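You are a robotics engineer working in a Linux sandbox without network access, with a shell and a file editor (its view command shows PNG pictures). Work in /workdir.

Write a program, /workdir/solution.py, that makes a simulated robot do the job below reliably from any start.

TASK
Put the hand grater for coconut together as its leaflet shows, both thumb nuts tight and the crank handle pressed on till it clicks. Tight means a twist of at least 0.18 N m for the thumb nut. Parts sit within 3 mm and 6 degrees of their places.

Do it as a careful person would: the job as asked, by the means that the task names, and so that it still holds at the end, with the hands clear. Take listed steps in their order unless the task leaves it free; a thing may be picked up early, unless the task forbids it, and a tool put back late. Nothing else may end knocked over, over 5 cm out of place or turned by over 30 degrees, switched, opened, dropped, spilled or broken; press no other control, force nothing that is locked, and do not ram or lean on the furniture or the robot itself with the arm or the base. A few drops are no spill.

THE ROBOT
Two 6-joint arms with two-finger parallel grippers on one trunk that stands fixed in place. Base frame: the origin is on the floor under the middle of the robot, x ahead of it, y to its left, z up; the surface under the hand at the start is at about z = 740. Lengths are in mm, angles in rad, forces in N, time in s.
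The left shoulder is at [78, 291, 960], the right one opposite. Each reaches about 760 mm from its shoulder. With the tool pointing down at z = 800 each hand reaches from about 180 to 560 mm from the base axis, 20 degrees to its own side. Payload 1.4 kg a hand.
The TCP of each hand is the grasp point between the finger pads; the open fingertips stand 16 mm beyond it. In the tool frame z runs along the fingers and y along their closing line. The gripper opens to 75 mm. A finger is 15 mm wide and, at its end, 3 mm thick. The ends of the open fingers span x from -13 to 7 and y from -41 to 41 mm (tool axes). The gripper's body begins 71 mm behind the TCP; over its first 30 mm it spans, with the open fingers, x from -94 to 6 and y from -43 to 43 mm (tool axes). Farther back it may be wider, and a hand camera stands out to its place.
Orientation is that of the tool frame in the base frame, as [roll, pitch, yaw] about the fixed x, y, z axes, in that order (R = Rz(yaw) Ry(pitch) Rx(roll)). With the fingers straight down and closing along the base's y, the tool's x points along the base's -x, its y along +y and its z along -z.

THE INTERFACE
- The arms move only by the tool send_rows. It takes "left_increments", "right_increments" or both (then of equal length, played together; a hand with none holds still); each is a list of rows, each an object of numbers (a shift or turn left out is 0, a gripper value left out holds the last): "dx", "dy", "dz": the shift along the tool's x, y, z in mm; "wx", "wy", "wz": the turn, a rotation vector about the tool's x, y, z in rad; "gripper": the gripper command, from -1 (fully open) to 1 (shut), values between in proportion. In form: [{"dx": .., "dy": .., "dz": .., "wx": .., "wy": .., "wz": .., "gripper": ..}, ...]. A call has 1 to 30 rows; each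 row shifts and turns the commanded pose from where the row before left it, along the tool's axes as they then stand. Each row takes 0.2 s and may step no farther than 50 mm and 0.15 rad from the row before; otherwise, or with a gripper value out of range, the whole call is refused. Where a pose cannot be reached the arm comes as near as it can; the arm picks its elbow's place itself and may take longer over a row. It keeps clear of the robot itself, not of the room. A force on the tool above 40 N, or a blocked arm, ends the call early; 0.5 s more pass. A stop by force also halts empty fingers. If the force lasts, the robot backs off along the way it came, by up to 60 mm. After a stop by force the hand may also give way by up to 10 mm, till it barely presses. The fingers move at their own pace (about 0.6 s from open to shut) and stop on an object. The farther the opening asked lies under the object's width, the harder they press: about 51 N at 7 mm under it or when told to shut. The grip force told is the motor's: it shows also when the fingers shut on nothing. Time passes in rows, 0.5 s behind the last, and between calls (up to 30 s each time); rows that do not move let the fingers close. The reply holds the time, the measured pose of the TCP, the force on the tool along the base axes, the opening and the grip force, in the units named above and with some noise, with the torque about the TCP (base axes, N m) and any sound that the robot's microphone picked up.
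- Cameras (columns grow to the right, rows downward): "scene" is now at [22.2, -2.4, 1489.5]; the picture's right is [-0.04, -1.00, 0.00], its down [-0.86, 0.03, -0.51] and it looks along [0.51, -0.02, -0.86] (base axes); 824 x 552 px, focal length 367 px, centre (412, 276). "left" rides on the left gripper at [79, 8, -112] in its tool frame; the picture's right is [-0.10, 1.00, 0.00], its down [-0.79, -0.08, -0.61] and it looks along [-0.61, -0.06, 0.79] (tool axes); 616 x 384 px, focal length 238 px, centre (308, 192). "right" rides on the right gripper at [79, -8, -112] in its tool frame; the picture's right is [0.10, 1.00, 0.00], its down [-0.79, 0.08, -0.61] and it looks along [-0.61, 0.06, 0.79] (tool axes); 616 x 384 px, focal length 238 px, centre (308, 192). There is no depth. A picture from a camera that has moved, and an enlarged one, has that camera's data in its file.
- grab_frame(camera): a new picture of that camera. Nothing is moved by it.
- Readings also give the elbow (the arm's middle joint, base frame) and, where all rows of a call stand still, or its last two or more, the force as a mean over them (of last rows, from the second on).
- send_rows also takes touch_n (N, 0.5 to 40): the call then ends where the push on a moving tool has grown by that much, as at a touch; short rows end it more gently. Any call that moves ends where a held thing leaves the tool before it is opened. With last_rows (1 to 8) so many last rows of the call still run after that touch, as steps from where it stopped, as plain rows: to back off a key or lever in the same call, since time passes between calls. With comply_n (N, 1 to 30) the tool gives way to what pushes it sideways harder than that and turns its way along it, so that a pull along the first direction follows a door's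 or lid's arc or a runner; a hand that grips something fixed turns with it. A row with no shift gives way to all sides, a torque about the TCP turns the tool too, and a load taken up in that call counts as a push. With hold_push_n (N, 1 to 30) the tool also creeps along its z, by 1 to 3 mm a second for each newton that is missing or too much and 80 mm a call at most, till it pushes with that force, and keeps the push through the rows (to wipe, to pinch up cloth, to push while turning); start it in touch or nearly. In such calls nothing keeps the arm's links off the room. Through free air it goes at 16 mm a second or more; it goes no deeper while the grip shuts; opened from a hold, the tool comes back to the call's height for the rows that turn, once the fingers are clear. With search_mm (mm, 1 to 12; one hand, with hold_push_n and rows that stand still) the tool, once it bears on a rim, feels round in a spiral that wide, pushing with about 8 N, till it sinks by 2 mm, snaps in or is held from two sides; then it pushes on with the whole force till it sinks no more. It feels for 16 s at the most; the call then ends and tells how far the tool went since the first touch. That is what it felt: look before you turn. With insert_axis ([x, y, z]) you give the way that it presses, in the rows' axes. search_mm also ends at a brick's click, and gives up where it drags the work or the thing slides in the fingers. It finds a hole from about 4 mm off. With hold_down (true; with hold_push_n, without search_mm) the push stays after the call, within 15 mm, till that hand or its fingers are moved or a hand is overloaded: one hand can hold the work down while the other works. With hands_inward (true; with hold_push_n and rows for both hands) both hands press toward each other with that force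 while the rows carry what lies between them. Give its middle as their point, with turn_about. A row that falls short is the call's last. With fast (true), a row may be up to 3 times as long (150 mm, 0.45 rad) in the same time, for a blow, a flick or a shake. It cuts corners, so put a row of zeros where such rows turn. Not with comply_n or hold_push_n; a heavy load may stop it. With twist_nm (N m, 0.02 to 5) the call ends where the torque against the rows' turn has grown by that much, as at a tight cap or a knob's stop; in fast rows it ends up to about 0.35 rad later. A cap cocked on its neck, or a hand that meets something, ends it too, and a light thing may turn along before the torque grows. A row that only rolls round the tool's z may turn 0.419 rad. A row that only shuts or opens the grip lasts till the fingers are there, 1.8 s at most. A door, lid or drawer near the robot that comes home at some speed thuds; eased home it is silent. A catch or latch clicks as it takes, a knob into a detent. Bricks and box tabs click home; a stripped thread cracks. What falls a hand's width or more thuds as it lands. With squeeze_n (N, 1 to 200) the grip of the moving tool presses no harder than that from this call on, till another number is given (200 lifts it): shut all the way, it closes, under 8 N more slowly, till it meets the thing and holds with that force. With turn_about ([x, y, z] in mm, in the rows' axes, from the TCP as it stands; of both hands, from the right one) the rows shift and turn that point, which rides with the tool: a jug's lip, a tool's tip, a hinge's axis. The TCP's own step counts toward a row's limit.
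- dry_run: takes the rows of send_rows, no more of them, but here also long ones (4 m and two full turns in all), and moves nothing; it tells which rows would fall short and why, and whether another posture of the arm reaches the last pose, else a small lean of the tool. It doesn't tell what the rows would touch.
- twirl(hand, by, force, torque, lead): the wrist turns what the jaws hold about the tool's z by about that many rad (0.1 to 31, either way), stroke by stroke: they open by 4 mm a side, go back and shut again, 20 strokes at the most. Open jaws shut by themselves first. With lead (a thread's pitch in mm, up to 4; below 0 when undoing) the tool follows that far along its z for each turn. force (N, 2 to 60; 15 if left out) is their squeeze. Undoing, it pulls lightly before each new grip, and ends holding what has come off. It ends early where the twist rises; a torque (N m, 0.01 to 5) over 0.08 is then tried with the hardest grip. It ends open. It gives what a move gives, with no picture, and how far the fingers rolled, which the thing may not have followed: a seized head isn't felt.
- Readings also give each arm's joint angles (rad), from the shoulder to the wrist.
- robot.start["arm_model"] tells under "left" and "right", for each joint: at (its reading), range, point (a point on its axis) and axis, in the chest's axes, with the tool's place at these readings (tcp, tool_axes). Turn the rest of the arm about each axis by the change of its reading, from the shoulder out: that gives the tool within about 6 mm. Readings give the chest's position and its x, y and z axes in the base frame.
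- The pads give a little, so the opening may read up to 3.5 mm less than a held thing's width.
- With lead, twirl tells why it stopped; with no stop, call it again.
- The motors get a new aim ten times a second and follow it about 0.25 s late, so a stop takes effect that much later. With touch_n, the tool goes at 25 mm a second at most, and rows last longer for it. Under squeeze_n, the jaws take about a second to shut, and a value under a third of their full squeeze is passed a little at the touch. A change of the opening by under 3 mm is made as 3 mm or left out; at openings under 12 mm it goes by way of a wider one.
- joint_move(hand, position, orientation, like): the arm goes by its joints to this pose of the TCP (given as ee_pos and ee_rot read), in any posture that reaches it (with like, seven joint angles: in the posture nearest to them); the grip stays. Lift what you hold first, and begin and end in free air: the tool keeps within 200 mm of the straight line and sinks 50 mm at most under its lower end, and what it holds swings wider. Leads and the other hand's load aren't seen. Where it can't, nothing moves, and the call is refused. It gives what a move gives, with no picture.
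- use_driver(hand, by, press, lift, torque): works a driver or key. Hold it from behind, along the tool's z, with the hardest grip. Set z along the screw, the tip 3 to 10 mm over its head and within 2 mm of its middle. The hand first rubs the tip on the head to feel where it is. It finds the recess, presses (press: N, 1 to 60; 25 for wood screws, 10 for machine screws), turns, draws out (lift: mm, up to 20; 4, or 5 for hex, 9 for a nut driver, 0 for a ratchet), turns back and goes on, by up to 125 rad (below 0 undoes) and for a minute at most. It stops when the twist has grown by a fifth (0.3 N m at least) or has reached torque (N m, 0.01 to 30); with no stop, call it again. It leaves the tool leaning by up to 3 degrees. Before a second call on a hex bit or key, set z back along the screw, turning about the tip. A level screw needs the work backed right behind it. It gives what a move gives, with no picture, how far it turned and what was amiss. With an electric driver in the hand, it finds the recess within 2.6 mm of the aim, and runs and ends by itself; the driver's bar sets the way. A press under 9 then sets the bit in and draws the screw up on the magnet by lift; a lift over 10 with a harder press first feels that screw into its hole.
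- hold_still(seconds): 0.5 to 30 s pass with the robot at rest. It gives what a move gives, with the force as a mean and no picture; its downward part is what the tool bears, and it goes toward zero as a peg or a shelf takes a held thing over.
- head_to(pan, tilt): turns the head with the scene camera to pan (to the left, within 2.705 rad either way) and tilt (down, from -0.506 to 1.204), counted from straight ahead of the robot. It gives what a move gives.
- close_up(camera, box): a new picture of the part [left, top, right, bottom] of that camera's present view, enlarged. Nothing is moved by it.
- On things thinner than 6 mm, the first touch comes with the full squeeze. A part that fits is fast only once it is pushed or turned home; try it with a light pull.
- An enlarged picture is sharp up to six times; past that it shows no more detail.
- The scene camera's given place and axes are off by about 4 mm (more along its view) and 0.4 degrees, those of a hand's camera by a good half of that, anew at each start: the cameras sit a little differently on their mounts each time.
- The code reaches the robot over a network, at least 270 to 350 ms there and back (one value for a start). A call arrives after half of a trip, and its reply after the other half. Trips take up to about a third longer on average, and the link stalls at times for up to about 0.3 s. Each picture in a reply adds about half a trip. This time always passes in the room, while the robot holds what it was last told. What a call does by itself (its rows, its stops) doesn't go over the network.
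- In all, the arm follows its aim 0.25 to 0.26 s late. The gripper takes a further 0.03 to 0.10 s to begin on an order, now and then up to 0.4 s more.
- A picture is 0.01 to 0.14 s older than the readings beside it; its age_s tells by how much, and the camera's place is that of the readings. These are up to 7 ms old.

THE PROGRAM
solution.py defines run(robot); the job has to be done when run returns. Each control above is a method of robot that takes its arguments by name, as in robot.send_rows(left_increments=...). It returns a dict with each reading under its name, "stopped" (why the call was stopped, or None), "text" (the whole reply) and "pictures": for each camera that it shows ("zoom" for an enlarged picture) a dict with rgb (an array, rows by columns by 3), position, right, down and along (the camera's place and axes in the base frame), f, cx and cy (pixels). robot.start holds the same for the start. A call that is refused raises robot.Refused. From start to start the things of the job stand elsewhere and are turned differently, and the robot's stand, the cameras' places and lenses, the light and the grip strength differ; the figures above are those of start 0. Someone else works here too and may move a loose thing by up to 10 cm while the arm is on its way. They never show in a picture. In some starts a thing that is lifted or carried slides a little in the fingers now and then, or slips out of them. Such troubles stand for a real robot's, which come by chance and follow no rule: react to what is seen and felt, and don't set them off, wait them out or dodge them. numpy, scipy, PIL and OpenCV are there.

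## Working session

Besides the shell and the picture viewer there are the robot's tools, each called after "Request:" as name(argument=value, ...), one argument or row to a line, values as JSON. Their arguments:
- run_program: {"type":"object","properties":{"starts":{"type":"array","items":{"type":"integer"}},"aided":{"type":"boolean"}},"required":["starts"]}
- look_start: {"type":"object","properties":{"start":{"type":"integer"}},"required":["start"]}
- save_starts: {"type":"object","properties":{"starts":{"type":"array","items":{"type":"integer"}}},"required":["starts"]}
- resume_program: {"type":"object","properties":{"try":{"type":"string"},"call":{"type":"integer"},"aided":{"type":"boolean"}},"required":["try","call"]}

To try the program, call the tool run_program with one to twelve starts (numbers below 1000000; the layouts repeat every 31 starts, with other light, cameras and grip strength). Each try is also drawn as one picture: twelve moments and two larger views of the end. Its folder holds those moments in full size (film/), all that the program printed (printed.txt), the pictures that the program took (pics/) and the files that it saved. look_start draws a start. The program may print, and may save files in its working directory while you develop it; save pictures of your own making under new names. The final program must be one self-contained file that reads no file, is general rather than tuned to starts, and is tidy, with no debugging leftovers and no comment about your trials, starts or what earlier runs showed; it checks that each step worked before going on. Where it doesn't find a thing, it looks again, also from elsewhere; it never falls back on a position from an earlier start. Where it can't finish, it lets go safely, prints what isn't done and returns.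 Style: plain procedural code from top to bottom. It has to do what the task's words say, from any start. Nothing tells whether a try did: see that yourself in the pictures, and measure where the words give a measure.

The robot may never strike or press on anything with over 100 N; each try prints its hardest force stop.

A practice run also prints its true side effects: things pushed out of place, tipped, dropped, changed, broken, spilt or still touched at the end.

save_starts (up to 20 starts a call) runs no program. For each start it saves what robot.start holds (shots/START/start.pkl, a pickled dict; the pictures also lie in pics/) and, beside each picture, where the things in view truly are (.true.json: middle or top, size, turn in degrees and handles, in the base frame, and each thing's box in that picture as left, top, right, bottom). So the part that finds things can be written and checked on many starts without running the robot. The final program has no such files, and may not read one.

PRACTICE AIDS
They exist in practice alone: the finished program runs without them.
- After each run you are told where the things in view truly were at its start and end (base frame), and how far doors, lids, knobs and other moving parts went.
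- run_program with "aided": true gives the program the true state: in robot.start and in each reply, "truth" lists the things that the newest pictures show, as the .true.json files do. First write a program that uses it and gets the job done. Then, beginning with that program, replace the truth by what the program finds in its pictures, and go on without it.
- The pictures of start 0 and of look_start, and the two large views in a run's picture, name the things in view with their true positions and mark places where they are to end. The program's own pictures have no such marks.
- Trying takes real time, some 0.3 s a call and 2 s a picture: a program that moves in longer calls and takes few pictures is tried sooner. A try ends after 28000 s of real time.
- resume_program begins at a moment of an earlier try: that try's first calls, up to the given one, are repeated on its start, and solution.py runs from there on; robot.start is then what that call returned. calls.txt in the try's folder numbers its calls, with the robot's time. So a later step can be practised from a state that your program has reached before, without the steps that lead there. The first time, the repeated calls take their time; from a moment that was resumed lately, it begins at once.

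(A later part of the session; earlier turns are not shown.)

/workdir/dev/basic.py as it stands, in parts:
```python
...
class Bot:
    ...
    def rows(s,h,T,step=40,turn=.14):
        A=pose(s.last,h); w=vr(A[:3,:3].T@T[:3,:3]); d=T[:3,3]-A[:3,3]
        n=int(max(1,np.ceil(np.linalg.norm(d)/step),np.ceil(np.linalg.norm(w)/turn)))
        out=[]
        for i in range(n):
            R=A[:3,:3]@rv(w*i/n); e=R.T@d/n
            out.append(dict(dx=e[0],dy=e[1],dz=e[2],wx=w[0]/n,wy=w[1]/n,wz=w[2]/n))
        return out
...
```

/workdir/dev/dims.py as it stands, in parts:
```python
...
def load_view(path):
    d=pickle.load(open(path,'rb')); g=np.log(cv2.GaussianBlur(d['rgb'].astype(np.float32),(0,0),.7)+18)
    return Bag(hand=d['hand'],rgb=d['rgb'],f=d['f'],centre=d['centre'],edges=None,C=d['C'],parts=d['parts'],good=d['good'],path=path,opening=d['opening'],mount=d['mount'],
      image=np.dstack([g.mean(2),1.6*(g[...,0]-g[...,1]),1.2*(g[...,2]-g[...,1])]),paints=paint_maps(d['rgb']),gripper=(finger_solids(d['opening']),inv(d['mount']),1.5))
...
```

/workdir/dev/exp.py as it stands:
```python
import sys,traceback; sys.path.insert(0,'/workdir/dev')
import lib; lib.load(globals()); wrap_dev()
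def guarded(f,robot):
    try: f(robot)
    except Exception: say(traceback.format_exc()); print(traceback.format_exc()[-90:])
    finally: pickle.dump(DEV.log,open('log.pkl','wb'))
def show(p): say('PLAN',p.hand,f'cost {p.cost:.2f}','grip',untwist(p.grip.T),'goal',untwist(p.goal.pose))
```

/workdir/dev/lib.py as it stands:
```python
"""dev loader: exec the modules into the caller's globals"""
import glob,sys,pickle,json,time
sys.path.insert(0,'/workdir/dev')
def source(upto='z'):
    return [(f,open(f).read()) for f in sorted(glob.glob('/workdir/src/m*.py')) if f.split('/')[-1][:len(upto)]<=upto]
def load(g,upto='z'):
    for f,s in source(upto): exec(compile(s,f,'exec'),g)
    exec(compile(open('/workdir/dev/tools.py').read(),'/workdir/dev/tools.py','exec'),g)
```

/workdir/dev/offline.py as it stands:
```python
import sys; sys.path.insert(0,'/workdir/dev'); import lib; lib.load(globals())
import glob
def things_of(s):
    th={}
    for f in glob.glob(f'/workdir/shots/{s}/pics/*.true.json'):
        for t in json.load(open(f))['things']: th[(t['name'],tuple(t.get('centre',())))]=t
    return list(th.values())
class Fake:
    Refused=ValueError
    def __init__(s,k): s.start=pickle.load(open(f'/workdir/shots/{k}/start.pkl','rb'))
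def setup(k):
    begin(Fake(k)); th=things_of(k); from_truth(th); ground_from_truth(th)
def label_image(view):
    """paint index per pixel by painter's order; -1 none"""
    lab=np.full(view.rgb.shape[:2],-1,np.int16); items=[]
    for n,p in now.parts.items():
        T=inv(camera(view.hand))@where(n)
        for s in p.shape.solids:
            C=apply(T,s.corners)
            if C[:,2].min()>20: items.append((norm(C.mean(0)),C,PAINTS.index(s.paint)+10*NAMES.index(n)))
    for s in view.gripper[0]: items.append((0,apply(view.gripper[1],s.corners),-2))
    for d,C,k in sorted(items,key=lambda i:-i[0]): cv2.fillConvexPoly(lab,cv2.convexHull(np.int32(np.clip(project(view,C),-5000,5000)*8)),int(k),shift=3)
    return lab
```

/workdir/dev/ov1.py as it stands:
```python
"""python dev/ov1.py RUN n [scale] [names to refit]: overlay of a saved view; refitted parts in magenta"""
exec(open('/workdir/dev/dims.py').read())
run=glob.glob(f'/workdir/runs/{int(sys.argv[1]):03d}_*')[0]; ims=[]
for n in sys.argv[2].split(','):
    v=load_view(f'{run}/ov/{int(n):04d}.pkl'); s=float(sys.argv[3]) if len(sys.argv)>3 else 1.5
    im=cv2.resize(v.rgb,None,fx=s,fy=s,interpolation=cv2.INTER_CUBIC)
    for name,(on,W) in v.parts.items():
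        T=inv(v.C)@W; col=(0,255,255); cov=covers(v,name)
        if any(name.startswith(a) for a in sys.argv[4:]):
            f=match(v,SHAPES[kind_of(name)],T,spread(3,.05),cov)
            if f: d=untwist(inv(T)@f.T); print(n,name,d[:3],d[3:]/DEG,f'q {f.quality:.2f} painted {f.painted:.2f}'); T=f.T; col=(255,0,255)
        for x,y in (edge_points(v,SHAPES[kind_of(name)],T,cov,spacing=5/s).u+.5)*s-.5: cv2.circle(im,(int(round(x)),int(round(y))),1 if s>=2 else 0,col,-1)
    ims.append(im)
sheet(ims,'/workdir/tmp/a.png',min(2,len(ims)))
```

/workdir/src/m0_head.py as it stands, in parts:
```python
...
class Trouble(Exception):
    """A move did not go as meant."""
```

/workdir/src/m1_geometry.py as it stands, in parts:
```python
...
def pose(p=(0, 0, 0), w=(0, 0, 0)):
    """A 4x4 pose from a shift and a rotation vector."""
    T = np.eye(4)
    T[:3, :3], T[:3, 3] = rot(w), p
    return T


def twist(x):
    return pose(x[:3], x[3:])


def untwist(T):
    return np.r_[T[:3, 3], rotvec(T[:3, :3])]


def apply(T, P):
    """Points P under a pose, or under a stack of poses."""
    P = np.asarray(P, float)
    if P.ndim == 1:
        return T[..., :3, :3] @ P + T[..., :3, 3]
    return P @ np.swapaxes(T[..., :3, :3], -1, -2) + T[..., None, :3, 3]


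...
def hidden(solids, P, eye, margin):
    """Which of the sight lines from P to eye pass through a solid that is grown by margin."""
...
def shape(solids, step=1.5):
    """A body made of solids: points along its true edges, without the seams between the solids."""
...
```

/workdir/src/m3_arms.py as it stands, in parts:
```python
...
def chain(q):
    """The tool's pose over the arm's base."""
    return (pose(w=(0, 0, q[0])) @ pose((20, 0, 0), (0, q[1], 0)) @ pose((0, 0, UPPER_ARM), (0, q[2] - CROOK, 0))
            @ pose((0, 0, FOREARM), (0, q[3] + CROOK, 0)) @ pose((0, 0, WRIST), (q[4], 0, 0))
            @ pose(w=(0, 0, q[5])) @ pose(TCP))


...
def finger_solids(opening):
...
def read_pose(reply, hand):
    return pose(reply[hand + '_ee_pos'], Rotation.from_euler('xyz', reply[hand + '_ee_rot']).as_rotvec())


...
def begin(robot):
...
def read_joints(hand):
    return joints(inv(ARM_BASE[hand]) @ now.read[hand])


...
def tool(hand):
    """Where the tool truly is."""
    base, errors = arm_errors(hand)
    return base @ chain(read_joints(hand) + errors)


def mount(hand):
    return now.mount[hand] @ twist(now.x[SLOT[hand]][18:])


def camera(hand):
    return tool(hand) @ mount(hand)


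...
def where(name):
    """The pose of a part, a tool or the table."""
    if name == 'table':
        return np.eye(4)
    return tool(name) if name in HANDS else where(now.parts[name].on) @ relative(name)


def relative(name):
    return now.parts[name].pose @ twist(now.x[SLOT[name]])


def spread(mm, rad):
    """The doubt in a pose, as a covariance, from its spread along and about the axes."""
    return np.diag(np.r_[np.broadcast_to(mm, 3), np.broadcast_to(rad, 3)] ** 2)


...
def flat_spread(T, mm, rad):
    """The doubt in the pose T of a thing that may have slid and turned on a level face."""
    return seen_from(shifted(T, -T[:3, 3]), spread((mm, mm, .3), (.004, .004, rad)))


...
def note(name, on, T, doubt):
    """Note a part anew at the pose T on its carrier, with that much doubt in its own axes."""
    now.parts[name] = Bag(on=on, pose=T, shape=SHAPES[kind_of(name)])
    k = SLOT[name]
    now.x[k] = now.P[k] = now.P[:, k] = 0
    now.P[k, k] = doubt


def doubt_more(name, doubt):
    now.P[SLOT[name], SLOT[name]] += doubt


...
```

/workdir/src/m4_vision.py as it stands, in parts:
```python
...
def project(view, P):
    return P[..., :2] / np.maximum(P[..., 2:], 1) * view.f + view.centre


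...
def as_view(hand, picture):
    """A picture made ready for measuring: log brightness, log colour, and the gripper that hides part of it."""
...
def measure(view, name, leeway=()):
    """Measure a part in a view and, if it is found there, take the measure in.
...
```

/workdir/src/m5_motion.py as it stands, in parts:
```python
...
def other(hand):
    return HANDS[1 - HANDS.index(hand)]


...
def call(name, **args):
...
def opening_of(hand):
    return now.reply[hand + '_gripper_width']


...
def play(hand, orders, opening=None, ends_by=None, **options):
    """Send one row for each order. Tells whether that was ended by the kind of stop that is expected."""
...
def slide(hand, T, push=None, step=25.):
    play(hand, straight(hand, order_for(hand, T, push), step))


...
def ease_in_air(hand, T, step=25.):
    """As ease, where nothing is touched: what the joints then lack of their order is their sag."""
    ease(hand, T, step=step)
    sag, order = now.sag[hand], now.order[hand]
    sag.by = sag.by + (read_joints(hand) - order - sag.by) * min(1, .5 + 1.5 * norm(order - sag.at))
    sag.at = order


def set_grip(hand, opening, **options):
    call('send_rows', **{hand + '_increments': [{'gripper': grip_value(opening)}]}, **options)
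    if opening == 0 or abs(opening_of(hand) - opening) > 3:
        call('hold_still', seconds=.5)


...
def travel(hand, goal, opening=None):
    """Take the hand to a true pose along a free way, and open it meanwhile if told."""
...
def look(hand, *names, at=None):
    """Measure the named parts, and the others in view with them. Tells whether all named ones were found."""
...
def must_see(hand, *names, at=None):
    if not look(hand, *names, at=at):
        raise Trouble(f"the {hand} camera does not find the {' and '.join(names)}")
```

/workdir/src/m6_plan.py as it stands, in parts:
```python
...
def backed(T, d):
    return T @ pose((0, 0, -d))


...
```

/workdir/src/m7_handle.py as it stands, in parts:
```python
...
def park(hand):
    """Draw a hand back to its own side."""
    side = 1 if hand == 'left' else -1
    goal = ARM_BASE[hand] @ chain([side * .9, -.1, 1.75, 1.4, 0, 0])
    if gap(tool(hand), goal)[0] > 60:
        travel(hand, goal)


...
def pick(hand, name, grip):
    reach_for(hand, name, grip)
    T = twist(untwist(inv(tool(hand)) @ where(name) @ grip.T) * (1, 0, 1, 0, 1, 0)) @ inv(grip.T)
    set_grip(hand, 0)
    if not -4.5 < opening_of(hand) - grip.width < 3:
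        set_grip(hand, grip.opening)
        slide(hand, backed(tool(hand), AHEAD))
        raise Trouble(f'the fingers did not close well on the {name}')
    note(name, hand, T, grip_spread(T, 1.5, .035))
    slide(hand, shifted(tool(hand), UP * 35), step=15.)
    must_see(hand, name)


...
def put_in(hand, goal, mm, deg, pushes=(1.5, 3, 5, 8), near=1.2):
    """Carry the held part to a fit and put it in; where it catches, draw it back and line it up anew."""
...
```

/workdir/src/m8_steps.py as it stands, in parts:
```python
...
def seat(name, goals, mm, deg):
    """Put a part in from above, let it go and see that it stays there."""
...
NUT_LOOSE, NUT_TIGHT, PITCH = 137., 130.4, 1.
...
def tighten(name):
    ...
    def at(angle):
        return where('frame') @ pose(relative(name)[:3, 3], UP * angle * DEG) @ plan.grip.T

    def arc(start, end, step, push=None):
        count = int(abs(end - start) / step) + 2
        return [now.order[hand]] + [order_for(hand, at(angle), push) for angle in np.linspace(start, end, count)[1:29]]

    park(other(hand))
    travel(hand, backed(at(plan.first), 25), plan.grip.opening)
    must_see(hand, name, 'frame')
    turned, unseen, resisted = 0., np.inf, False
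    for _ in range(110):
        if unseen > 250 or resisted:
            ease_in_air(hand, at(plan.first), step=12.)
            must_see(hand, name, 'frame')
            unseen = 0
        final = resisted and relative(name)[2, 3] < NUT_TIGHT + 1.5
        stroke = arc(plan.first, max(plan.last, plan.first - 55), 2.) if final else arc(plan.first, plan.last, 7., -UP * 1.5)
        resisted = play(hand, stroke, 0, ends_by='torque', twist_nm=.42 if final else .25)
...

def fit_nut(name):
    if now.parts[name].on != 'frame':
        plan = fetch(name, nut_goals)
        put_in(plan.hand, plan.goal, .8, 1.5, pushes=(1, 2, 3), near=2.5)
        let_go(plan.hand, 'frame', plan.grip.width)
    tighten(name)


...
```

```bash
cd /workdir; grep -c crack runs/030_start0/dbg.txt; grep -o "heard: [a-z ]*" runs/030_start0/dbg.txt | sort | uniq -c; python - <<'E'
import pickle
L=pickle.load(open('/workdir/runs/030_start0/log.pkl','rb')); last=None
for e in L:
    th=e['reply'].get('truth') or []
    F=[(t['centre'][:2],t['yaw']) for t in th if t['name']=='grater frame']; N=[(t['centre'][2],t['yaw']) for t in th if t['name']=='thumb nut' and t['centre'][0]>540]
    if F and e['name'] in('close_up','grab_frame') and (e['n']<545 or e['n']%5==0): print(e['n'],F,N,end='; ')
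E
python dev/ov1.py 30 462,518 1.5
```

```text
0
400 [([530.0, -22.0], 92.0)] [(754.0, -161.0)]; 402 [([530.0, -22.0], 92.0)] [(754.0, -161.0)]; 407 [([530.0, -22.0], 92.0)] [(782.0, -161.0)]; 410 [([530.0, -22.0], 92.0)] [(916.0, -88.0)]; 412 [([530.0, -22.0], 92.0)] [(899.0, -88.0)]; 414 [([530.0, -22.0], 92.0)] [(901.0, -87.0)]; 416 [([530.0, -22.0], 92.0)] [(902.0, -87.0)]; 418 [([530.0, -22.0], 92.0)] [(901.0, -87.0)]; 420 [([530.0, -22.0], 92.0)] [(891.0, -88.0)]; 425 [([530.0, -22.0], 92.0)] [(891.0, -87.0)]; 427 [([530.0, -22.0], 92.0)] [(891.0, -87.0)]; 439 [([530.0, -22.0], 92.0)] [(890.0, -25.0)]; 451 [([530.0, -23.0], 92.0)] [(889.0, 37.0)]; 463 [([528.0, -25.0], 90.0)] [(888.0, 104.0)]; 475 [([525.0, -29.0], 87.0)] [(888.0, 179.0)]; 487 [([522.0, -32.0], 85.0)] [(887.0, -104.0)]; 499 [([520.0, -34.0], 84.0)] [(886.0, -46.0)]; 511 [([520.0, -34.0], 84.0)] [(885.0, 32.0)]; 519 [([520.0, -34.0], 84.0)] [(885.0, -122.0)]; 523 [([520.0, -34.0], 84.0)] [(885.0, -125.0)]; 527 [([520.0, -34.0], 84.0)] [(885.0, -129.0)]; 531 [([520.0, -34.0], 84.0)] [(885.0, -130.0)]; 535 [([520.0, -34.0], 84.0)] [(885.0, -131.0)]; 539 [([520.0, -34.0], 84.0)] [(885.0, -131.0)]; 543 [([520.0, -34.0], 84.0)] [(885.0, -135.0)]; 555 [([520.0, -34.0], 84.0)] [(885.0, -139.0)]; 575 [([520.0, -34.0], 84.0)] [(885.0, -139.0)]; 595 [([520.0, -34.0], 84.0)] [(885.0, -139.0)]; 615 [([520.0, -34.0], 84.0)] [(885.0, -139.0)]; 635 [([520.0, -34.0], 84.0)] [(885.0, -139.0)]; 655 [([520.0, -34.0], 84.0)] [(885.0, -139.0)]; 675 [([520.0, -34.0], 84.0)] [(885.0, -139.0)]; 695 [([520.0, -34.0], 84.0)] [(885.0, -139.0)]; 715 [([520.0, -34.0], 84.0)] [(885.0, -139.0)]; 735 [([520.0, -34.0], 84.0)] [(885.0, -139.0)]; 755 [([520.0, -34.0], 84.0)] [(885.0, -139.0)]; 775 [([520.0, -34.0], 84.0)] [(885.0, -139.0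)]; 795 [([520.0, -34.0], 84.0)] [(885.0, -139.0)]; Traceback (most recent call last):
  File "/workdir/dev/ov1.py", line 5, in <module>
    v=load_view(f'{run}/ov/{int(n):04d}.pkl'); s=float(sys.argv[3]) if len(sys.argv)>3 else 1.5
  File "<string>", line 5, in load_view
FileNotFoundError: [Errno 2] No such file or directory: '/workdir/runs/030_start0/ov/0462.pkl'
```

View /workdir/tmp/a.png

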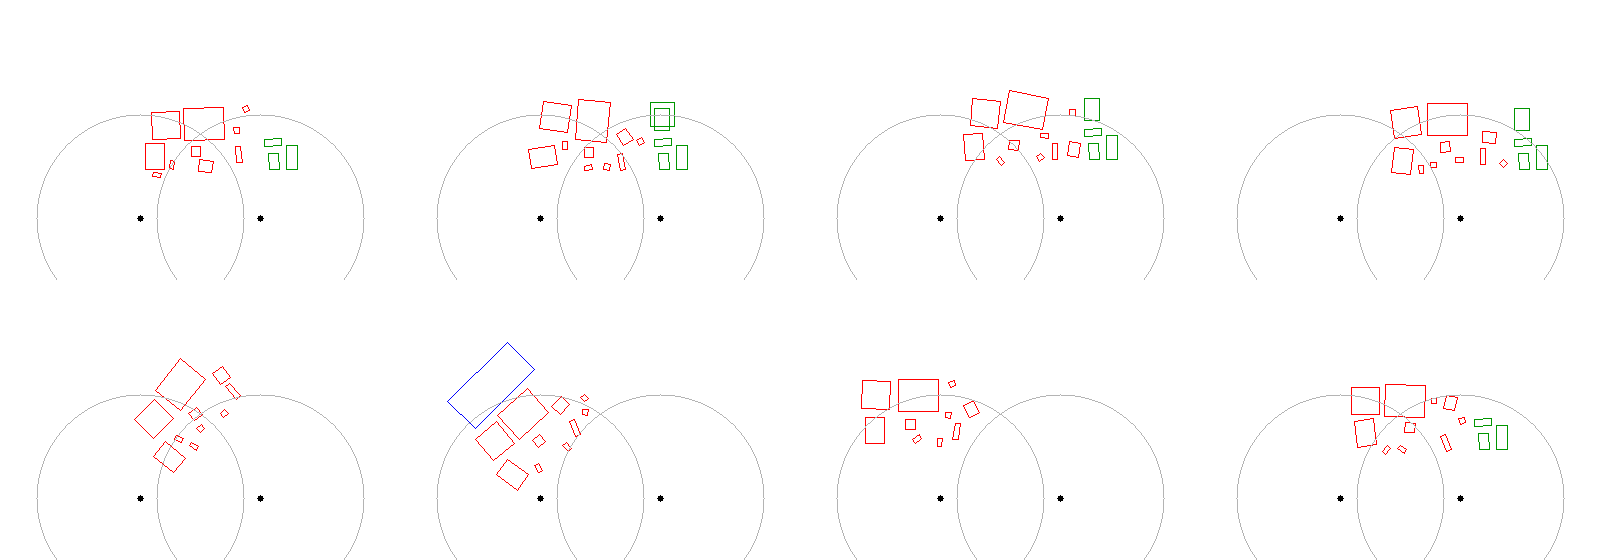

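```bash
cd /workdir; cat > tmp/d1.py <<'E'
exec(open('/workdir/dev/offline.py').read())
L=pickle.load(open('/workdir/runs/030_start0/log.pkl','rb')); h='right'
C=None
for e in L:
    if 426<=e['n']<=476 and e['name']=='send_rows':
        r=e['reply']; T=read_pose(r,h); rows=e['args']['right_increments']
        if C is None: C=T; continue
        for w in rows: C=C@twist([w.get(k,0) for k in('dx','dy','dz','wx','wy','wz')])
        print(e['n'],len(rows),rows[0].get('gripper'),untwist(inv(C)@T)[:3],T[:3,3]-C[:3,3],r[h+'_ft_force'],r[h+'_gripper_width'])
E
python tmp/d1.py; python dev/ov1.py 30 463,519 1.3
```

```text
428 10 1.0 [-21.5   -2.72  10.7 ] [19.03  7.6  12.82] [10.3, 4.9, 0.5] 26.2
429 10 -0.11702127659574457 [0.78 0.87 0.22] [-0.83 -0.19 -0.83] [-4.0, 0.1, -0.8] 42.2
430 10 1.0 [-21.38  -2.8   10.2 ] [18.63  7.3  12.98] [5.0, 2.2, -0.2] 26.2
431 10 -0.11702127659574457 [-0.08  1.54  0.51] [-1.52  0.51 -0.26] [1.6, -0.3, 0.0] 42.2
432 10 1.0 [-21.5   -3.11   9.55] [18.34  6.8  13.43] [10.1, 4.6, -0.3] 26.2
433 10 -0.11702127659574457 [0.32 1.14 0.52] [-1.11  0.31 -0.6 ] [-3.8, 1.7, 0.3] 42.2
434 10 1.0 [-22.03  -3.09   9.91] [18.85  7.1  13.69] [13.8, 6.9, 0.3] 26.2
435 10 -0.11702127659574457 [0.97 0.84 0.11] [-0.8  -0.39 -0.93] [-4.6, -0.4, 0.8] 42.2
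436 10 1.0 [-21.05  -3.37   9.94] [18.55  6.61 12.85] [6.6, 3.4, -0.1] 26.2
437 10 -0.11702127659574457 [0.12 1.26 1.57] [-1.19  1.31 -0.96] [-4.2, -0.1, 0.1] 42.2
438 9 None [5.39 0.16 2.41] [ 0.11 -0.69 -5.86] [2.1, -0.2, -0.1] 42.2
440 10 1.0 [-12.24  -3.57  11.46] [15.84  4.64  4.64] [10.6, 4.7, -0.1] 25.9
441 10 -0.11702127659574457 [-0.51  0.15 -0.32] [-0.18 -0.01  0.59] [-2.0, 0.1, 0.2] 41.9
442 10 1.0 [-21.98  -3.95   9.5 ] [18.85  6.14 14.  ] [11.6, 6.0, -0.4] 25.9
443 10 -0.11702127659574457 [0.52 0.61 0.52] [-0.57  0.19 -0.75] [-4.2, -0.3, -0.9] 41.9
444 10 1.0 [-21.17  -2.89   9.72] [18.15  6.94 13.15] [8.2, 3.5, 0.5] 25.9
445 10 -0.11702127659574457 [ 0.92 -0.05  1.35] [ 0.14  0.69 -1.48] [-4.9, -0.7, -0.8] 41.9
446 10 1.0 [-20.69  -4.    11.02] [19.46  6.34 12.11] [6.3, 4.4, 0.1] 25.9
447 10 -0.11702127659574457 [ 0.45 -1.81  0.65] [ 1.85  0.29 -0.61] [2.0, 1.0, 0.1] 41.9
448 10 1.0 [-21.25  -2.59  10.01] [18.27  7.34 13.07] [12.8, 5.1, 0.0] 25.9
449 10 -0.11702127659574457 [ 0.57 -1.2   0.83] [ 1.26  0.39 -0.85] [-3.2, -0.1, 0.1] 41.9
450 9 None [-0.08 -2.37 -0.12] [ 2.36 -0.11  0.25] [-2.7, -0.2, -0.3] 41.9
452 10 1.0 [-24.71  -4.21  11.06] [21.49  7.2  15.41] [10.3, 4.2, 0.3] 25.9
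453 10 -0.11702127659574457 [ 1.13 -0.44  0.99] [ 0.52  0.26 -1.46] [-3.3, 0.3, -0.1] 41.9
454 10 1.0 [-21.56  -4.5   11.57] [20.59  6.3  12.46] [9.8, 3.5, 0.0] 25.9
455 10 -0.11702127659574457 [ 0.99 -0.31 -0.27] [ 0.33 -0.74 -0.69] [-4.5, 0.2, -0.8] 41.9
456 10 1.0 [-22.75  -4.6   12.27] [21.7   6.8  13.12] [9.8, 4.5, -0.2] 25.9
457 10 -0.11702127659574457 [ 0.9  -0.43  1.9 ] [ 0.54  1.16 -1.73] [-4.8, 0.7, -0.6] 41.9
458 10 1.0 [-21.81  -4.74  11.96] [21.11  6.31 12.48] [12.7, 5.7, -0.3] 25.6
459 10 -0.11702127659574457 [ 0.66 -0.11  0.59] [ 0.15  0.16 -0.86] [-4.0, -1.0, 0.5] 41.6
460 10 1.0 [-22.61  -5.31  11.67] [21.52  5.91 13.33] [12.8, 5.6, -0.3] 25.6
461 10 -0.11702127659574457 [ 1.4  -1.    0.47] [ 1.06 -0.34 -1.4 ] [-3.6, -0.2, -0.7] 41.6
462 9 None [ 6.55 -0.37  2.14] [ 0.66 -1.54 -6.7 ] [-1.6, 0.0, -0.8] 41.6
464 10 1.0 [-14.29  -6.1   11.91] [18.37  3.18  6.  ] [12.1, 4.9, -0.2] 25.6
465 10 -0.11702127659574457 [ 1.84 -1.16  0.73] [ 1.23 -0.34 -1.9 ] [-4.2, 0.1, -1.2] 41.6
466 10 1.0 [-24.46  -5.67  11.25] [22.27  6.08 14.96] [14.1, 4.9, 0.3] 25.6
467 10 -0.11702127659574457 [1.41 1.24 1.12] [-1.16  0.26 -1.84] [0.5, 0.8, -0.4] 41.6
468 10 1.0 [-24.    -5.34  11.34] [21.98  6.29 14.52] [10.6, 3.6, 0.1] 25.9
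469 10 -0.11702127659574457 [ 1.78 -0.06  1.25] [ 0.15  0.16 -2.17] [-5.2, -0.2, 0.1] 41.9
470 10 1.0 [-22.19  -7.14  10.51] [21.39  3.89 13.47] [7.9, 3.2, -0.1] 25.9
471 10 -0.11702127659574457 [ 1.89 -0.38  0.98] [ 0.46 -0.14 -2.1 ] [-4.3, 0.3, -0.6] 41.9
472 10 1.0 [-21.93  -7.09  11.11] [21.69  4.09 12.93] [6.0, 2.4, 0.5] 25.6
473 10 -0.11702127659574457 [0.1  0.05 0.49] [-0.03  0.37 -0.34] [2.5, -0.8, 0.3] 41.6
474 9 None [ 2.06 -0.48  0.96] [ 0.57 -0.23 -2.24] [-2.1, -0.7, -0.6] 41.6
476 10 1.0 [-24.04  -6.15  11.67] [22.66  5.67 14.37] [12.3, 5.7, 0.7] 25.6
```

View /workdir/tmp/a.png

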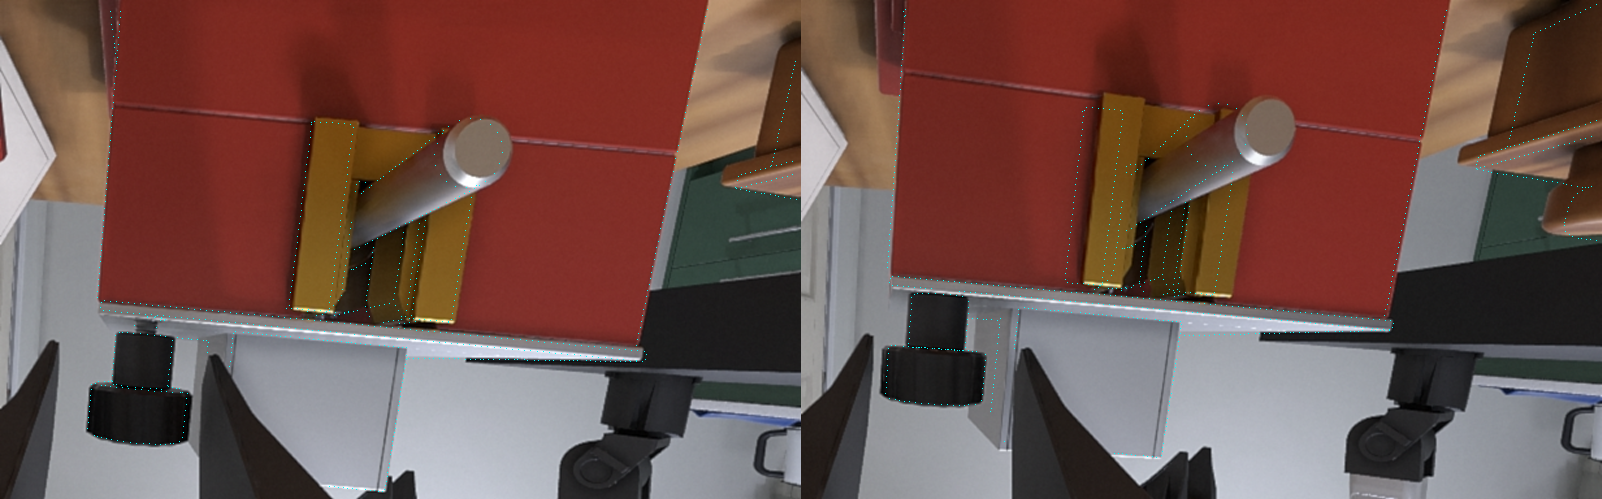

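```bash
cd /workdir
python - <<'E'
def sub(f,a,b):
    s=open(f).read(); assert a in s,(f,a); open(f,'w').write(s.replace(a,b,1))
sub('src/m3_arms.py',"spread((mm, mm, .3), (.004, .004, rad))","spread((mm, mm, .15), (.002, .002, rad))")
f='src/m8_steps.py'
s=open(f).read(); i=s.index("    turned, unseen, resisted = 0., np.inf, False"); j=s.index("def fit_nut")
s=s[:i]+'''    turned, unseen, resisted, stuck = 0., np.inf, False, 0
    while turned < 12 * 360 and stuck < 5:
        if unseen > 280 or resisted:
            ease_in_air(hand, at(plan.first), step=12.)
            doubt_more('frame', flat_spread(where('frame'), 1.5, .015))
            must_see(hand, name, 'frame')
            unseen = 0
        final = resisted and relative(name)[2, 3] < NUT_TIGHT + 3
        if final:
            resisted = play(hand, arc(plan.first, max(plan.last, plan.first - 55), 2.), 0, 'torque', twist_nm=.4, squeeze_n=35)
        else:
            stroke = arc(plan.first, plan.last, 8., -UP * 1.5 * (relative(name)[2, 3] > NUT_LOOSE - 1.5))
            resisted = play(hand, stroke, 0, 'torque', twist_nm=.25, squeeze_n=20)
        if abs(opening_of(hand) - plan.grip.width) > 4:
            raise Trouble(f'the fingers did not close well on the {name}')
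        R = where('frame')[:3, :3].T @ tool(hand)[:3, :3] @ plan.grip.T[:3, :3].T
        by = (plan.first - np.arctan2(R[1, 0], R[0, 0]) / DEG + 30) % 360 - 30
        if resisted: say('stroke', round(turned), round(by), final, resisted, rel(name)[2], now.reply[hand + '_torque'])
        if final and resisted:
            set_grip(hand, plan.grip.opening)
            return slide(hand, backed(tool(hand), 25), step=10.)
        turned, unseen, stuck = turned + by, unseen + by, stuck + 1 if by < 10 else 0
        now.parts[name].pose[2, 3] -= min(PITCH * by / 360, relative(name)[2, 3] - NUT_TIGHT)
        doubt_more(name, spread((0, 0, by / 150), 0))
        play(hand, arc(plan.first - by, plan.first, 8.), plan.grip.opening)
    raise Trouble(f'the {name} does not get tight')


'''+s[j:]
open(f,'w').write(s)
sub('src/m7_handle.py',"    set_grip(hand, 0)\n","    set_grip(hand, 0, squeeze_n=200)\n")
E
cat dev/ovs.py dev/ov1.py; cat > tmp/pf.py <<'E'
exec(open('/workdir/dev/offline.py').read()); exec(open('/workdir/dev/ovs.py').read())
import cProfile,pstats
def one(f):
    v=load_view(f); t=time.process_time()
    fits={n:measure(v,n,()) for n in now.parts}
    return time.process_time()-t
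fs=sorted(glob.glob('/workdir/runs/030_start0/ov/*.pkl'))[:8]+sorted(glob.glob('/workdir/runs/016_start0/ov/*.pkl'))[:12]
pr=cProfile.Profile(); pr.enable(); print([round(one(f),2) for f in fs]); pr.disable(); pstats.Stats(pr).sort_stats('cumtime').print_stats(22)
E
python tmp/pf.py 2>&1 | cut -c1-150 | tail -36
```

```text
import sys,cv2,glob; sys.path.insert(0,'/workdir/dev')
from sheet import sheet
run=glob.glob(f'/workdir/runs/{int(sys.argv[1]):03d}_*')[0]; w=[int(a) for a in sys.argv[2:]]
sheet([cv2.imread(f'{run}/ov/{k:04d}.jpg')[...,::-1] for k in w],'/workdir/tmp/a.png',3 if len(w)>4 else 2,w)
"""python dev/ov1.py RUN n [scale] [names to refit]: overlay of a saved view; refitted parts in magenta"""
exec(open('/workdir/dev/dims.py').read())
run=glob.glob(f'/workdir/runs/{int(sys.argv[1]):03d}_*')[0]; ims=[]
for n in sys.argv[2].split(','):
    v=load_view(f'{run}/ov/{int(n):04d}.pkl'); s=float(sys.argv[3]) if len(sys.argv)>3 else 1.5
    im=cv2.resize(v.rgb,None,fx=s,fy=s,interpolation=cv2.INTER_CUBIC)
    for name,(on,W) in v.parts.items():
        T=inv(v.C)@W; col=(0,255,255); cov=covers(v,name)
        if any(name.startswith(a) for a in sys.argv[4:]):
            f=match(v,SHAPES[kind_of(name)],T,spread(3,.05),cov)
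            if f: d=untwist(inv(T)@f.T); print(n,name,d[:3],d[3:]/DEG,f'q {f.quality:.2f} painted {f.painted:.2f}'); T=f.T; col=(255,0,255)
        for x,y in (edge_points(v,SHAPES[kind_of(name)],T,cov,spacing=5/s).u+.5)*s-.5: cv2.circle(im,(int(round(x)),int(round(y))),1 if s>=2 else 0,col,-1)
    ims.append(im)
sheet(ims,'/workdir/tmp/a.png',min(2,len(ims)))
Traceback (most recent call last):
  File "/workdir/tmp/pf.py", line 1, in <module>
    exec(open('/workdir/dev/offline.py').read()); exec(open('/workdir/dev/ovs.py').read())
                                                  ~~~~^^^^^^^^^^^^^^^^^^^^^^^^^^^^^^^^^^^^
  File "<string>", line 3, in <module>
IndexError: list index out of range
```

```bash
cd /workdir; cat dev/dims.py; cat > tmp/pf.py <<'E'
exec(open('/workdir/dev/offline.py').read())
import cProfile,pstats
def recall(f):
    d=pickle.load(open(f,'rb')); h=d['hand']; setup(0); now.read[h]=d['read']; now.seen_at[h]=read_joints(h); now.reply=dict(now.reply); now.reply[h+'_gripper_width']=d['opening']
    now.P[SLOT[h],SLOT[h]]*=.003; now.mount[h]=d['mount']; C=camera(h)@inv(d['C'])
    for n,(on,W) in d['parts'].items(): note(n,'table',C@W,spread(.5,.005))
    return h,dict(rgb=d['rgb'],f=d['f'],cx=d['centre'][0]+.5,cy=d['centre'][1]+.5)
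pr=cProfile.Profile()
def one(f):
    h,p=recall(f); t=time.process_time(); pr.enable(); v=as_view(h,p)
    fits={n:measure(v,n,()) for n in now.parts}; pr.disable()
    return round(time.process_time()-t,2),[round(f.quality*100) for f in fits.values() if f]
fs=sorted(glob.glob('/workdir/runs/030_start0/ov/*.pkl'))[:8:2]+sorted(glob.glob('/workdir/runs/016_start0/ov/*.pkl'))[:16:2]
print([one(f) for f in fs]); pstats.Stats(pr).sort_stats('cumtime').print_stats(16)
E
python tmp/pf.py 2>&1 | cut -c1-400 | grep -v '^$' | tail -24 | cut -c1-400 | sed 's/  */ /g'
```

```text
"""refit part dimensions on saved views (ov/*.pkl)"""
import sys; sys.path.insert(0,'/workdir/dev'); import lib; lib.load(globals())
import glob
def load_view(path):
    d=pickle.load(open(path,'rb')); g=np.log(cv2.GaussianBlur(d['rgb'].astype(np.float32),(0,0),.7)+18)
    return Bag(hand=d['hand'],rgb=d['rgb'],f=d['f'],centre=d['centre'],edges=None,C=d['C'],parts=d['parts'],good=d['good'],path=path,opening=d['opening'],mount=d['mount'],
      image=np.dstack([g.mean(2),1.6*(g[...,0]-g[...,1]),1.2*(g[...,2]-g[...,1])]),paints=paint_maps(d['rgb']),gripper=(finger_solids(d['opening']),inv(d['mount']),1.5))
def covers(v,name): return [v.gripper]+[(SHAPES[kind_of(n)].solids,inv(v.C)@T,1.) for n,(on,T) in v.parts.items() if n!=name]
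def fit_dims(views,name,make,par,steps,rounds=2,doubt=np.diag(np.r_[[1.5]*3,[.01]*3]**2),width=1.):
    Ts=[inv(v.C)@v.parts[name][1] for v in views]; cov=[covers(v,name) for v in views]
    def score(par):
        b=shape(make(**par)); tot=cnt=0
        for v,T,c in zip(views,Ts,cov):
            p=edge_points(v,b,T,c)
            if len(p.u)<12: continue
            o,s=edges_near(v,p,3); tot+=(s*np.exp(-.5*(o/width)**2)).max(1).sum(); cnt+=len(o)
        return tot/cnt
    for r in range(rounds):
        b=shape(make(**par))
        for i,v in enumerate(views):
            f=refine(v,b,Ts[i],Ts[i],doubt,cov[i])
            if f: Ts[i]=f.T
        for k,vals in steps.items():
            sc=[score({**par,k:par[k]+d}) for d in vals]; print(k,[f'{par[k]+d:.1f}:{s:.3f}' for d,s in zip(vals,sc)],flush=True); par[k]+=vals[int(np.argmax(sc))]
    return par,Ts
[(0.12, [67]), (0.11, [73]), (0.54, [78, 75, 79, 70, 64, 71]), (0.52, [77, 76, 80, 72, 58, 73]), (0.23, [78, 73]), (0.21, [76]), (0.33, [75, 66, 80, 76]), (0.29, [75, 61, 79, 77]), (0.3, [75, 71, 79, 84]), (0.32, [78, 69, 79, 75]), (0.17, [74]), (0.21, [74, 81])]
 1105365 function calls (1103605 primitive calls) in 1.686 seconds
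 Ordered by: cumulative time
 List reduced from 247 to 16 due to restriction <16>
 ncalls tottime percall cumtime percall filename:lineno(function)
 120 0.003 0.000 1.571 0.013 /workdir/src/m4_vision.py:148(measure)
 41 0.024 0.001 1.269 0.031 /workdir/src/m4_vision.py:114(match)
 60 0.028 0.000 0.731 0.012 /workdir/src/m4_vision.py:90(refine)
 221 0.072 0.000 0.661 0.003 /workdir/src/m4_vision.py:43(edge_points)
 2431 0.279 0.000 0.432 0.000 /workdir/src/m1_geometry.py:99(hidden)
 1391 0.003 0.000 0.271 0.000 /workdir/src/m4_vision.py:155(in_camera)
 36 0.001 0.000 0.261 0.007 /workdir/src/m4_vision.py:85(edge_score)
 26492 0.260 0.000 0.260 0.000 {method 'reduce' of 'numpy.ufunc' objects}
 1432 0.002 0.000 0.249 0.000 /workdir/src/m3_arms.py:111(camera)
 41 0.004 0.000 0.247 0.006 /workdir/src/m3_arms.py:170(slope)
 36 0.083 0.002 0.243 0.007 /workdir/src/m4_vision.py:31(edge_maps)
 1432 0.003 0.000 0.235 0.000 /workdir/src/m3_arms.py:101(tool)
 1444 0.003 0.000 0.135 0.000 /workdir/src/m3_arms.py:92(read_joints)
 1444 0.038 0.000 0.121 0.000 /workdir/src/m3_arms.py:18(joints)
```

```bash
cd /workdir; cat > tmp/cov.py <<'E'
exec(open('/workdir/dev/offline.py').read())
import itertools
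cands=[]
for az in (45,30,15,0,-20,-40):
    cands.append((az,.1,1.55,1.44,0,0)); cands.append((az,.45,1.2,1.44,0,0))
    for s in (1,-1):
        for j5 in (0,.3): cands.append((az,.35,1.3,1.44,s*j5,s*1.65))
def Q(h,c):
    s=1 if h=='right' else -1
    return np.array([s*c[0]*DEG,c[1],c[2],c[3],s*c[4],s*c[5]])
rows=[]
for k in range(20):
    setup(k)
    for n,p in now.parts.items():
        P=apply(where(n),p.shape.dots[::max(1,len(p.shape.dots)//40)]); r=[]
        for c in cands:
            best=0
            for h in HANDS:
                T=ARM_BASE[h]@chain(Q(h,c)); C=T@now.mount[h]; u=project(now.lens[h],apply(inv(C),P))
                ok=(u>12).all(1)&(u<np.array([604,372])).all(1)&~hidden(finger_solids(0),apply(inv(T),P),now.mount[h][:3,3],4)
                if ok.mean()<.8: continue
                for m,o in now.parts.items():
                    if m!=n: ok&=~hidden(o.shape.solids,apply(inv(where(m)),P),apply(inv(where(m)),C[:3,3]),0)
                if ok.mean()>=.8: d=P.mean(0)-C[:3,3]; best=max(best,-d[2]/norm(d))
            r.append(best)
        rows.append((k,n,r))
R=np.array([r[2] for r in rows]); pickle.dump((cands,rows),open('tmp/cov.pkl','wb')); print(R.shape)
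for m in (2,3):
    res=sorted(((np.sort(R[:,list(I)].max(1))[:10].mean(),I) for I in itertools.combinations(range(len(cands)),m)),reverse=True)
    for s,I in res[:4]: print(round(s,2),[cands[i] for i in I],np.sort(R[:,list(I)].max(1))[:6],(np.sort(R[:,list(I)],1)[:,-2]>.6).mean())
for c in cands[:6]: T=ARM_BASE['right']@chain(Q('right',c)); C=T@now.mount['right']; print(c,T[:3,3],C[:3,3],C[:3,2])
E
time python tmp/cov.py
```

```text
(200, 36)
0.41 [(30, 0.1, 1.55, 1.44, 0, 0), (30, 0.35, 1.3, 1.44, 0, -1.65)] [0.   0.39 0.44 0.45 0.45 0.45] 0.52
0.38 [(30, 0.1, 1.55, 1.44, 0, 0), (30, 0.35, 1.3, 1.44, 0, 1.65)] [0.   0.   0.39 0.44 0.45 0.45] 0.505
0.37 [(30, 0.1, 1.55, 1.44, 0, 0), (0, 0.45, 1.2, 1.44, 0, 0)] [0.   0.   0.39 0.44 0.45 0.47] 0.405
0.37 [(45, 0.35, 1.3, 1.44, 0, 1.65), (30, 0.1, 1.55, 1.44, 0, 0)] [0.   0.   0.39 0.44 0.45 0.45] 0.66
0.62 [(30, 0.1, 1.55, 1.44, 0, 0), (30, 0.35, 1.3, 1.44, 0, 1.65), (-40, 0.35, 1.3, 1.44, -0.3, -1.65)] [0.39 0.44 0.63 0.63 0.68 0.68] 0.635
0.62 [(15, 0.35, 1.3, 1.44, 0.3, 1.65), (15, 0.35, 1.3, 1.44, 0, -1.65), (0, 0.1, 1.55, 1.44, 0, 0)] [0.   0.63 0.64 0.7  0.7  0.7 ] 0.56
0.62 [(45, 0.35, 1.3, 1.44, 0, 1.65), (-20, 0.45, 1.2, 1.44, 0, 0), (-40, 0.35, 1.3, 1.44, -0.3, -1.65)] [0.58 0.6  0.6  0.61 0.61 0.63] 0.455
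0.61 [(30, 0.35, 1.3, 1.44, 0, 1.65), (15, 0.1, 1.55, 1.44, 0, 0), (-20, 0.45, 1.2, 1.44, 0, 0)] [0.   0.63 0.65 0.66 0.68 0.69] 0.72
(45, 0.1, 1.55, 1.44, 0, 0) [ 246.57 -113.43 1020.78] [ 191.08 -179.75 1128.17] [ 0.42  0.5  -0.76]
(45, 0.45, 1.2, 1.44, 0, 0) [309.13 -50.87 995.81] [ 253.64 -117.19 1103.21] [ 0.42  0.5  -0.76]
(45, 0.35, 1.3, 1.44, 0, 1.65) [ 294.46   -3.51 1008.54] [ 232.34   48.68 1120.02] [ 0.47 -0.39 -0.79]
(45, 0.35, 1.3, 1.44, 0.3, 1.65) [ 330.86  -39.51 1003.02] [ 249.     34.53 1085.67] [ 0.61 -0.55 -0.57]
(45, 0.35, 1.3, 1.44, 0, -1.65) [ 356.49  -65.54 1008.54] [ 418.6  -116.03 1120.81] [-0.47  0.38 -0.8 ]
(45, 0.35, 1.3, 1.44, -0.3, -1.65) [ 320.49  -29.14 1003.02] [ 404.47  -99.42 1086.81] [-0.63  0.52 -0.58]
real	0m28.528s
user	0m30.785s
sys	0m0.036s
```

```bash
cd /workdir; df -h /workdir | tail -1; du -sh runs; cat > solution.py <<'E'
exec(open('/workdir/dev/exp.py').read())
VIEWS=[(25,.1,1.55,1.44,0,0),(30,.35,1.3,1.44,0,1.65),(-20,.35,1.3,1.44,0,-1.65),(-20,.45,1.2,1.44,0,0),(25,.35,1.3,1.44,0,-1.65),(-25,.35,1.3,1.44,0,1.65)]
def main(robot):
    begin(robot); DEV.aided=False; now.ground=np.full(CELLS,TABLE); out=[]
    def enc(rgb): return cv2.imencode('.jpg',rgb[...,::-1],[1,97,cv2.IMWRITE_JPEG_SAMPLING_FACTOR,cv2.IMWRITE_JPEG_SAMPLING_FACTOR_444])[1]
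    for h in HANDS:
        park(other(h)); s=1 if h=='right' else -1
        for i in (3,0,1,5,2,4) if h=='right' else (0,1,5,3,2,4):
            c=VIEWS[i]; travel(h,ARM_BASE[h]@chain([s*c[0]*DEG,*c[1:4],s*c[4],s*c[5]]),0)
            r=call('grab_frame',camera=h); p=r['pictures'][h]; e=dict(hand=h,view=i,reply={k:v for k,v in r.items() if k!='pictures'},wide={**p,'rgb':enc(p['rgb'])},tiles=[])
            for y in (0,192):
                for x in (0,308):
                    p=call('close_up',camera=h,box=[x,y,x+308,y+192])['pictures']['zoom']; e['tiles'].append({**p,'rgb':enc(p['rgb'])})
            out.append(e); pickle.dump((robot.start,out),open('survey.pkl','wb'))
def run(robot): guarded(main,robot)
E
```

```text
/dev/vda        252G  2.3G   79G   3% /
739M	runs
```

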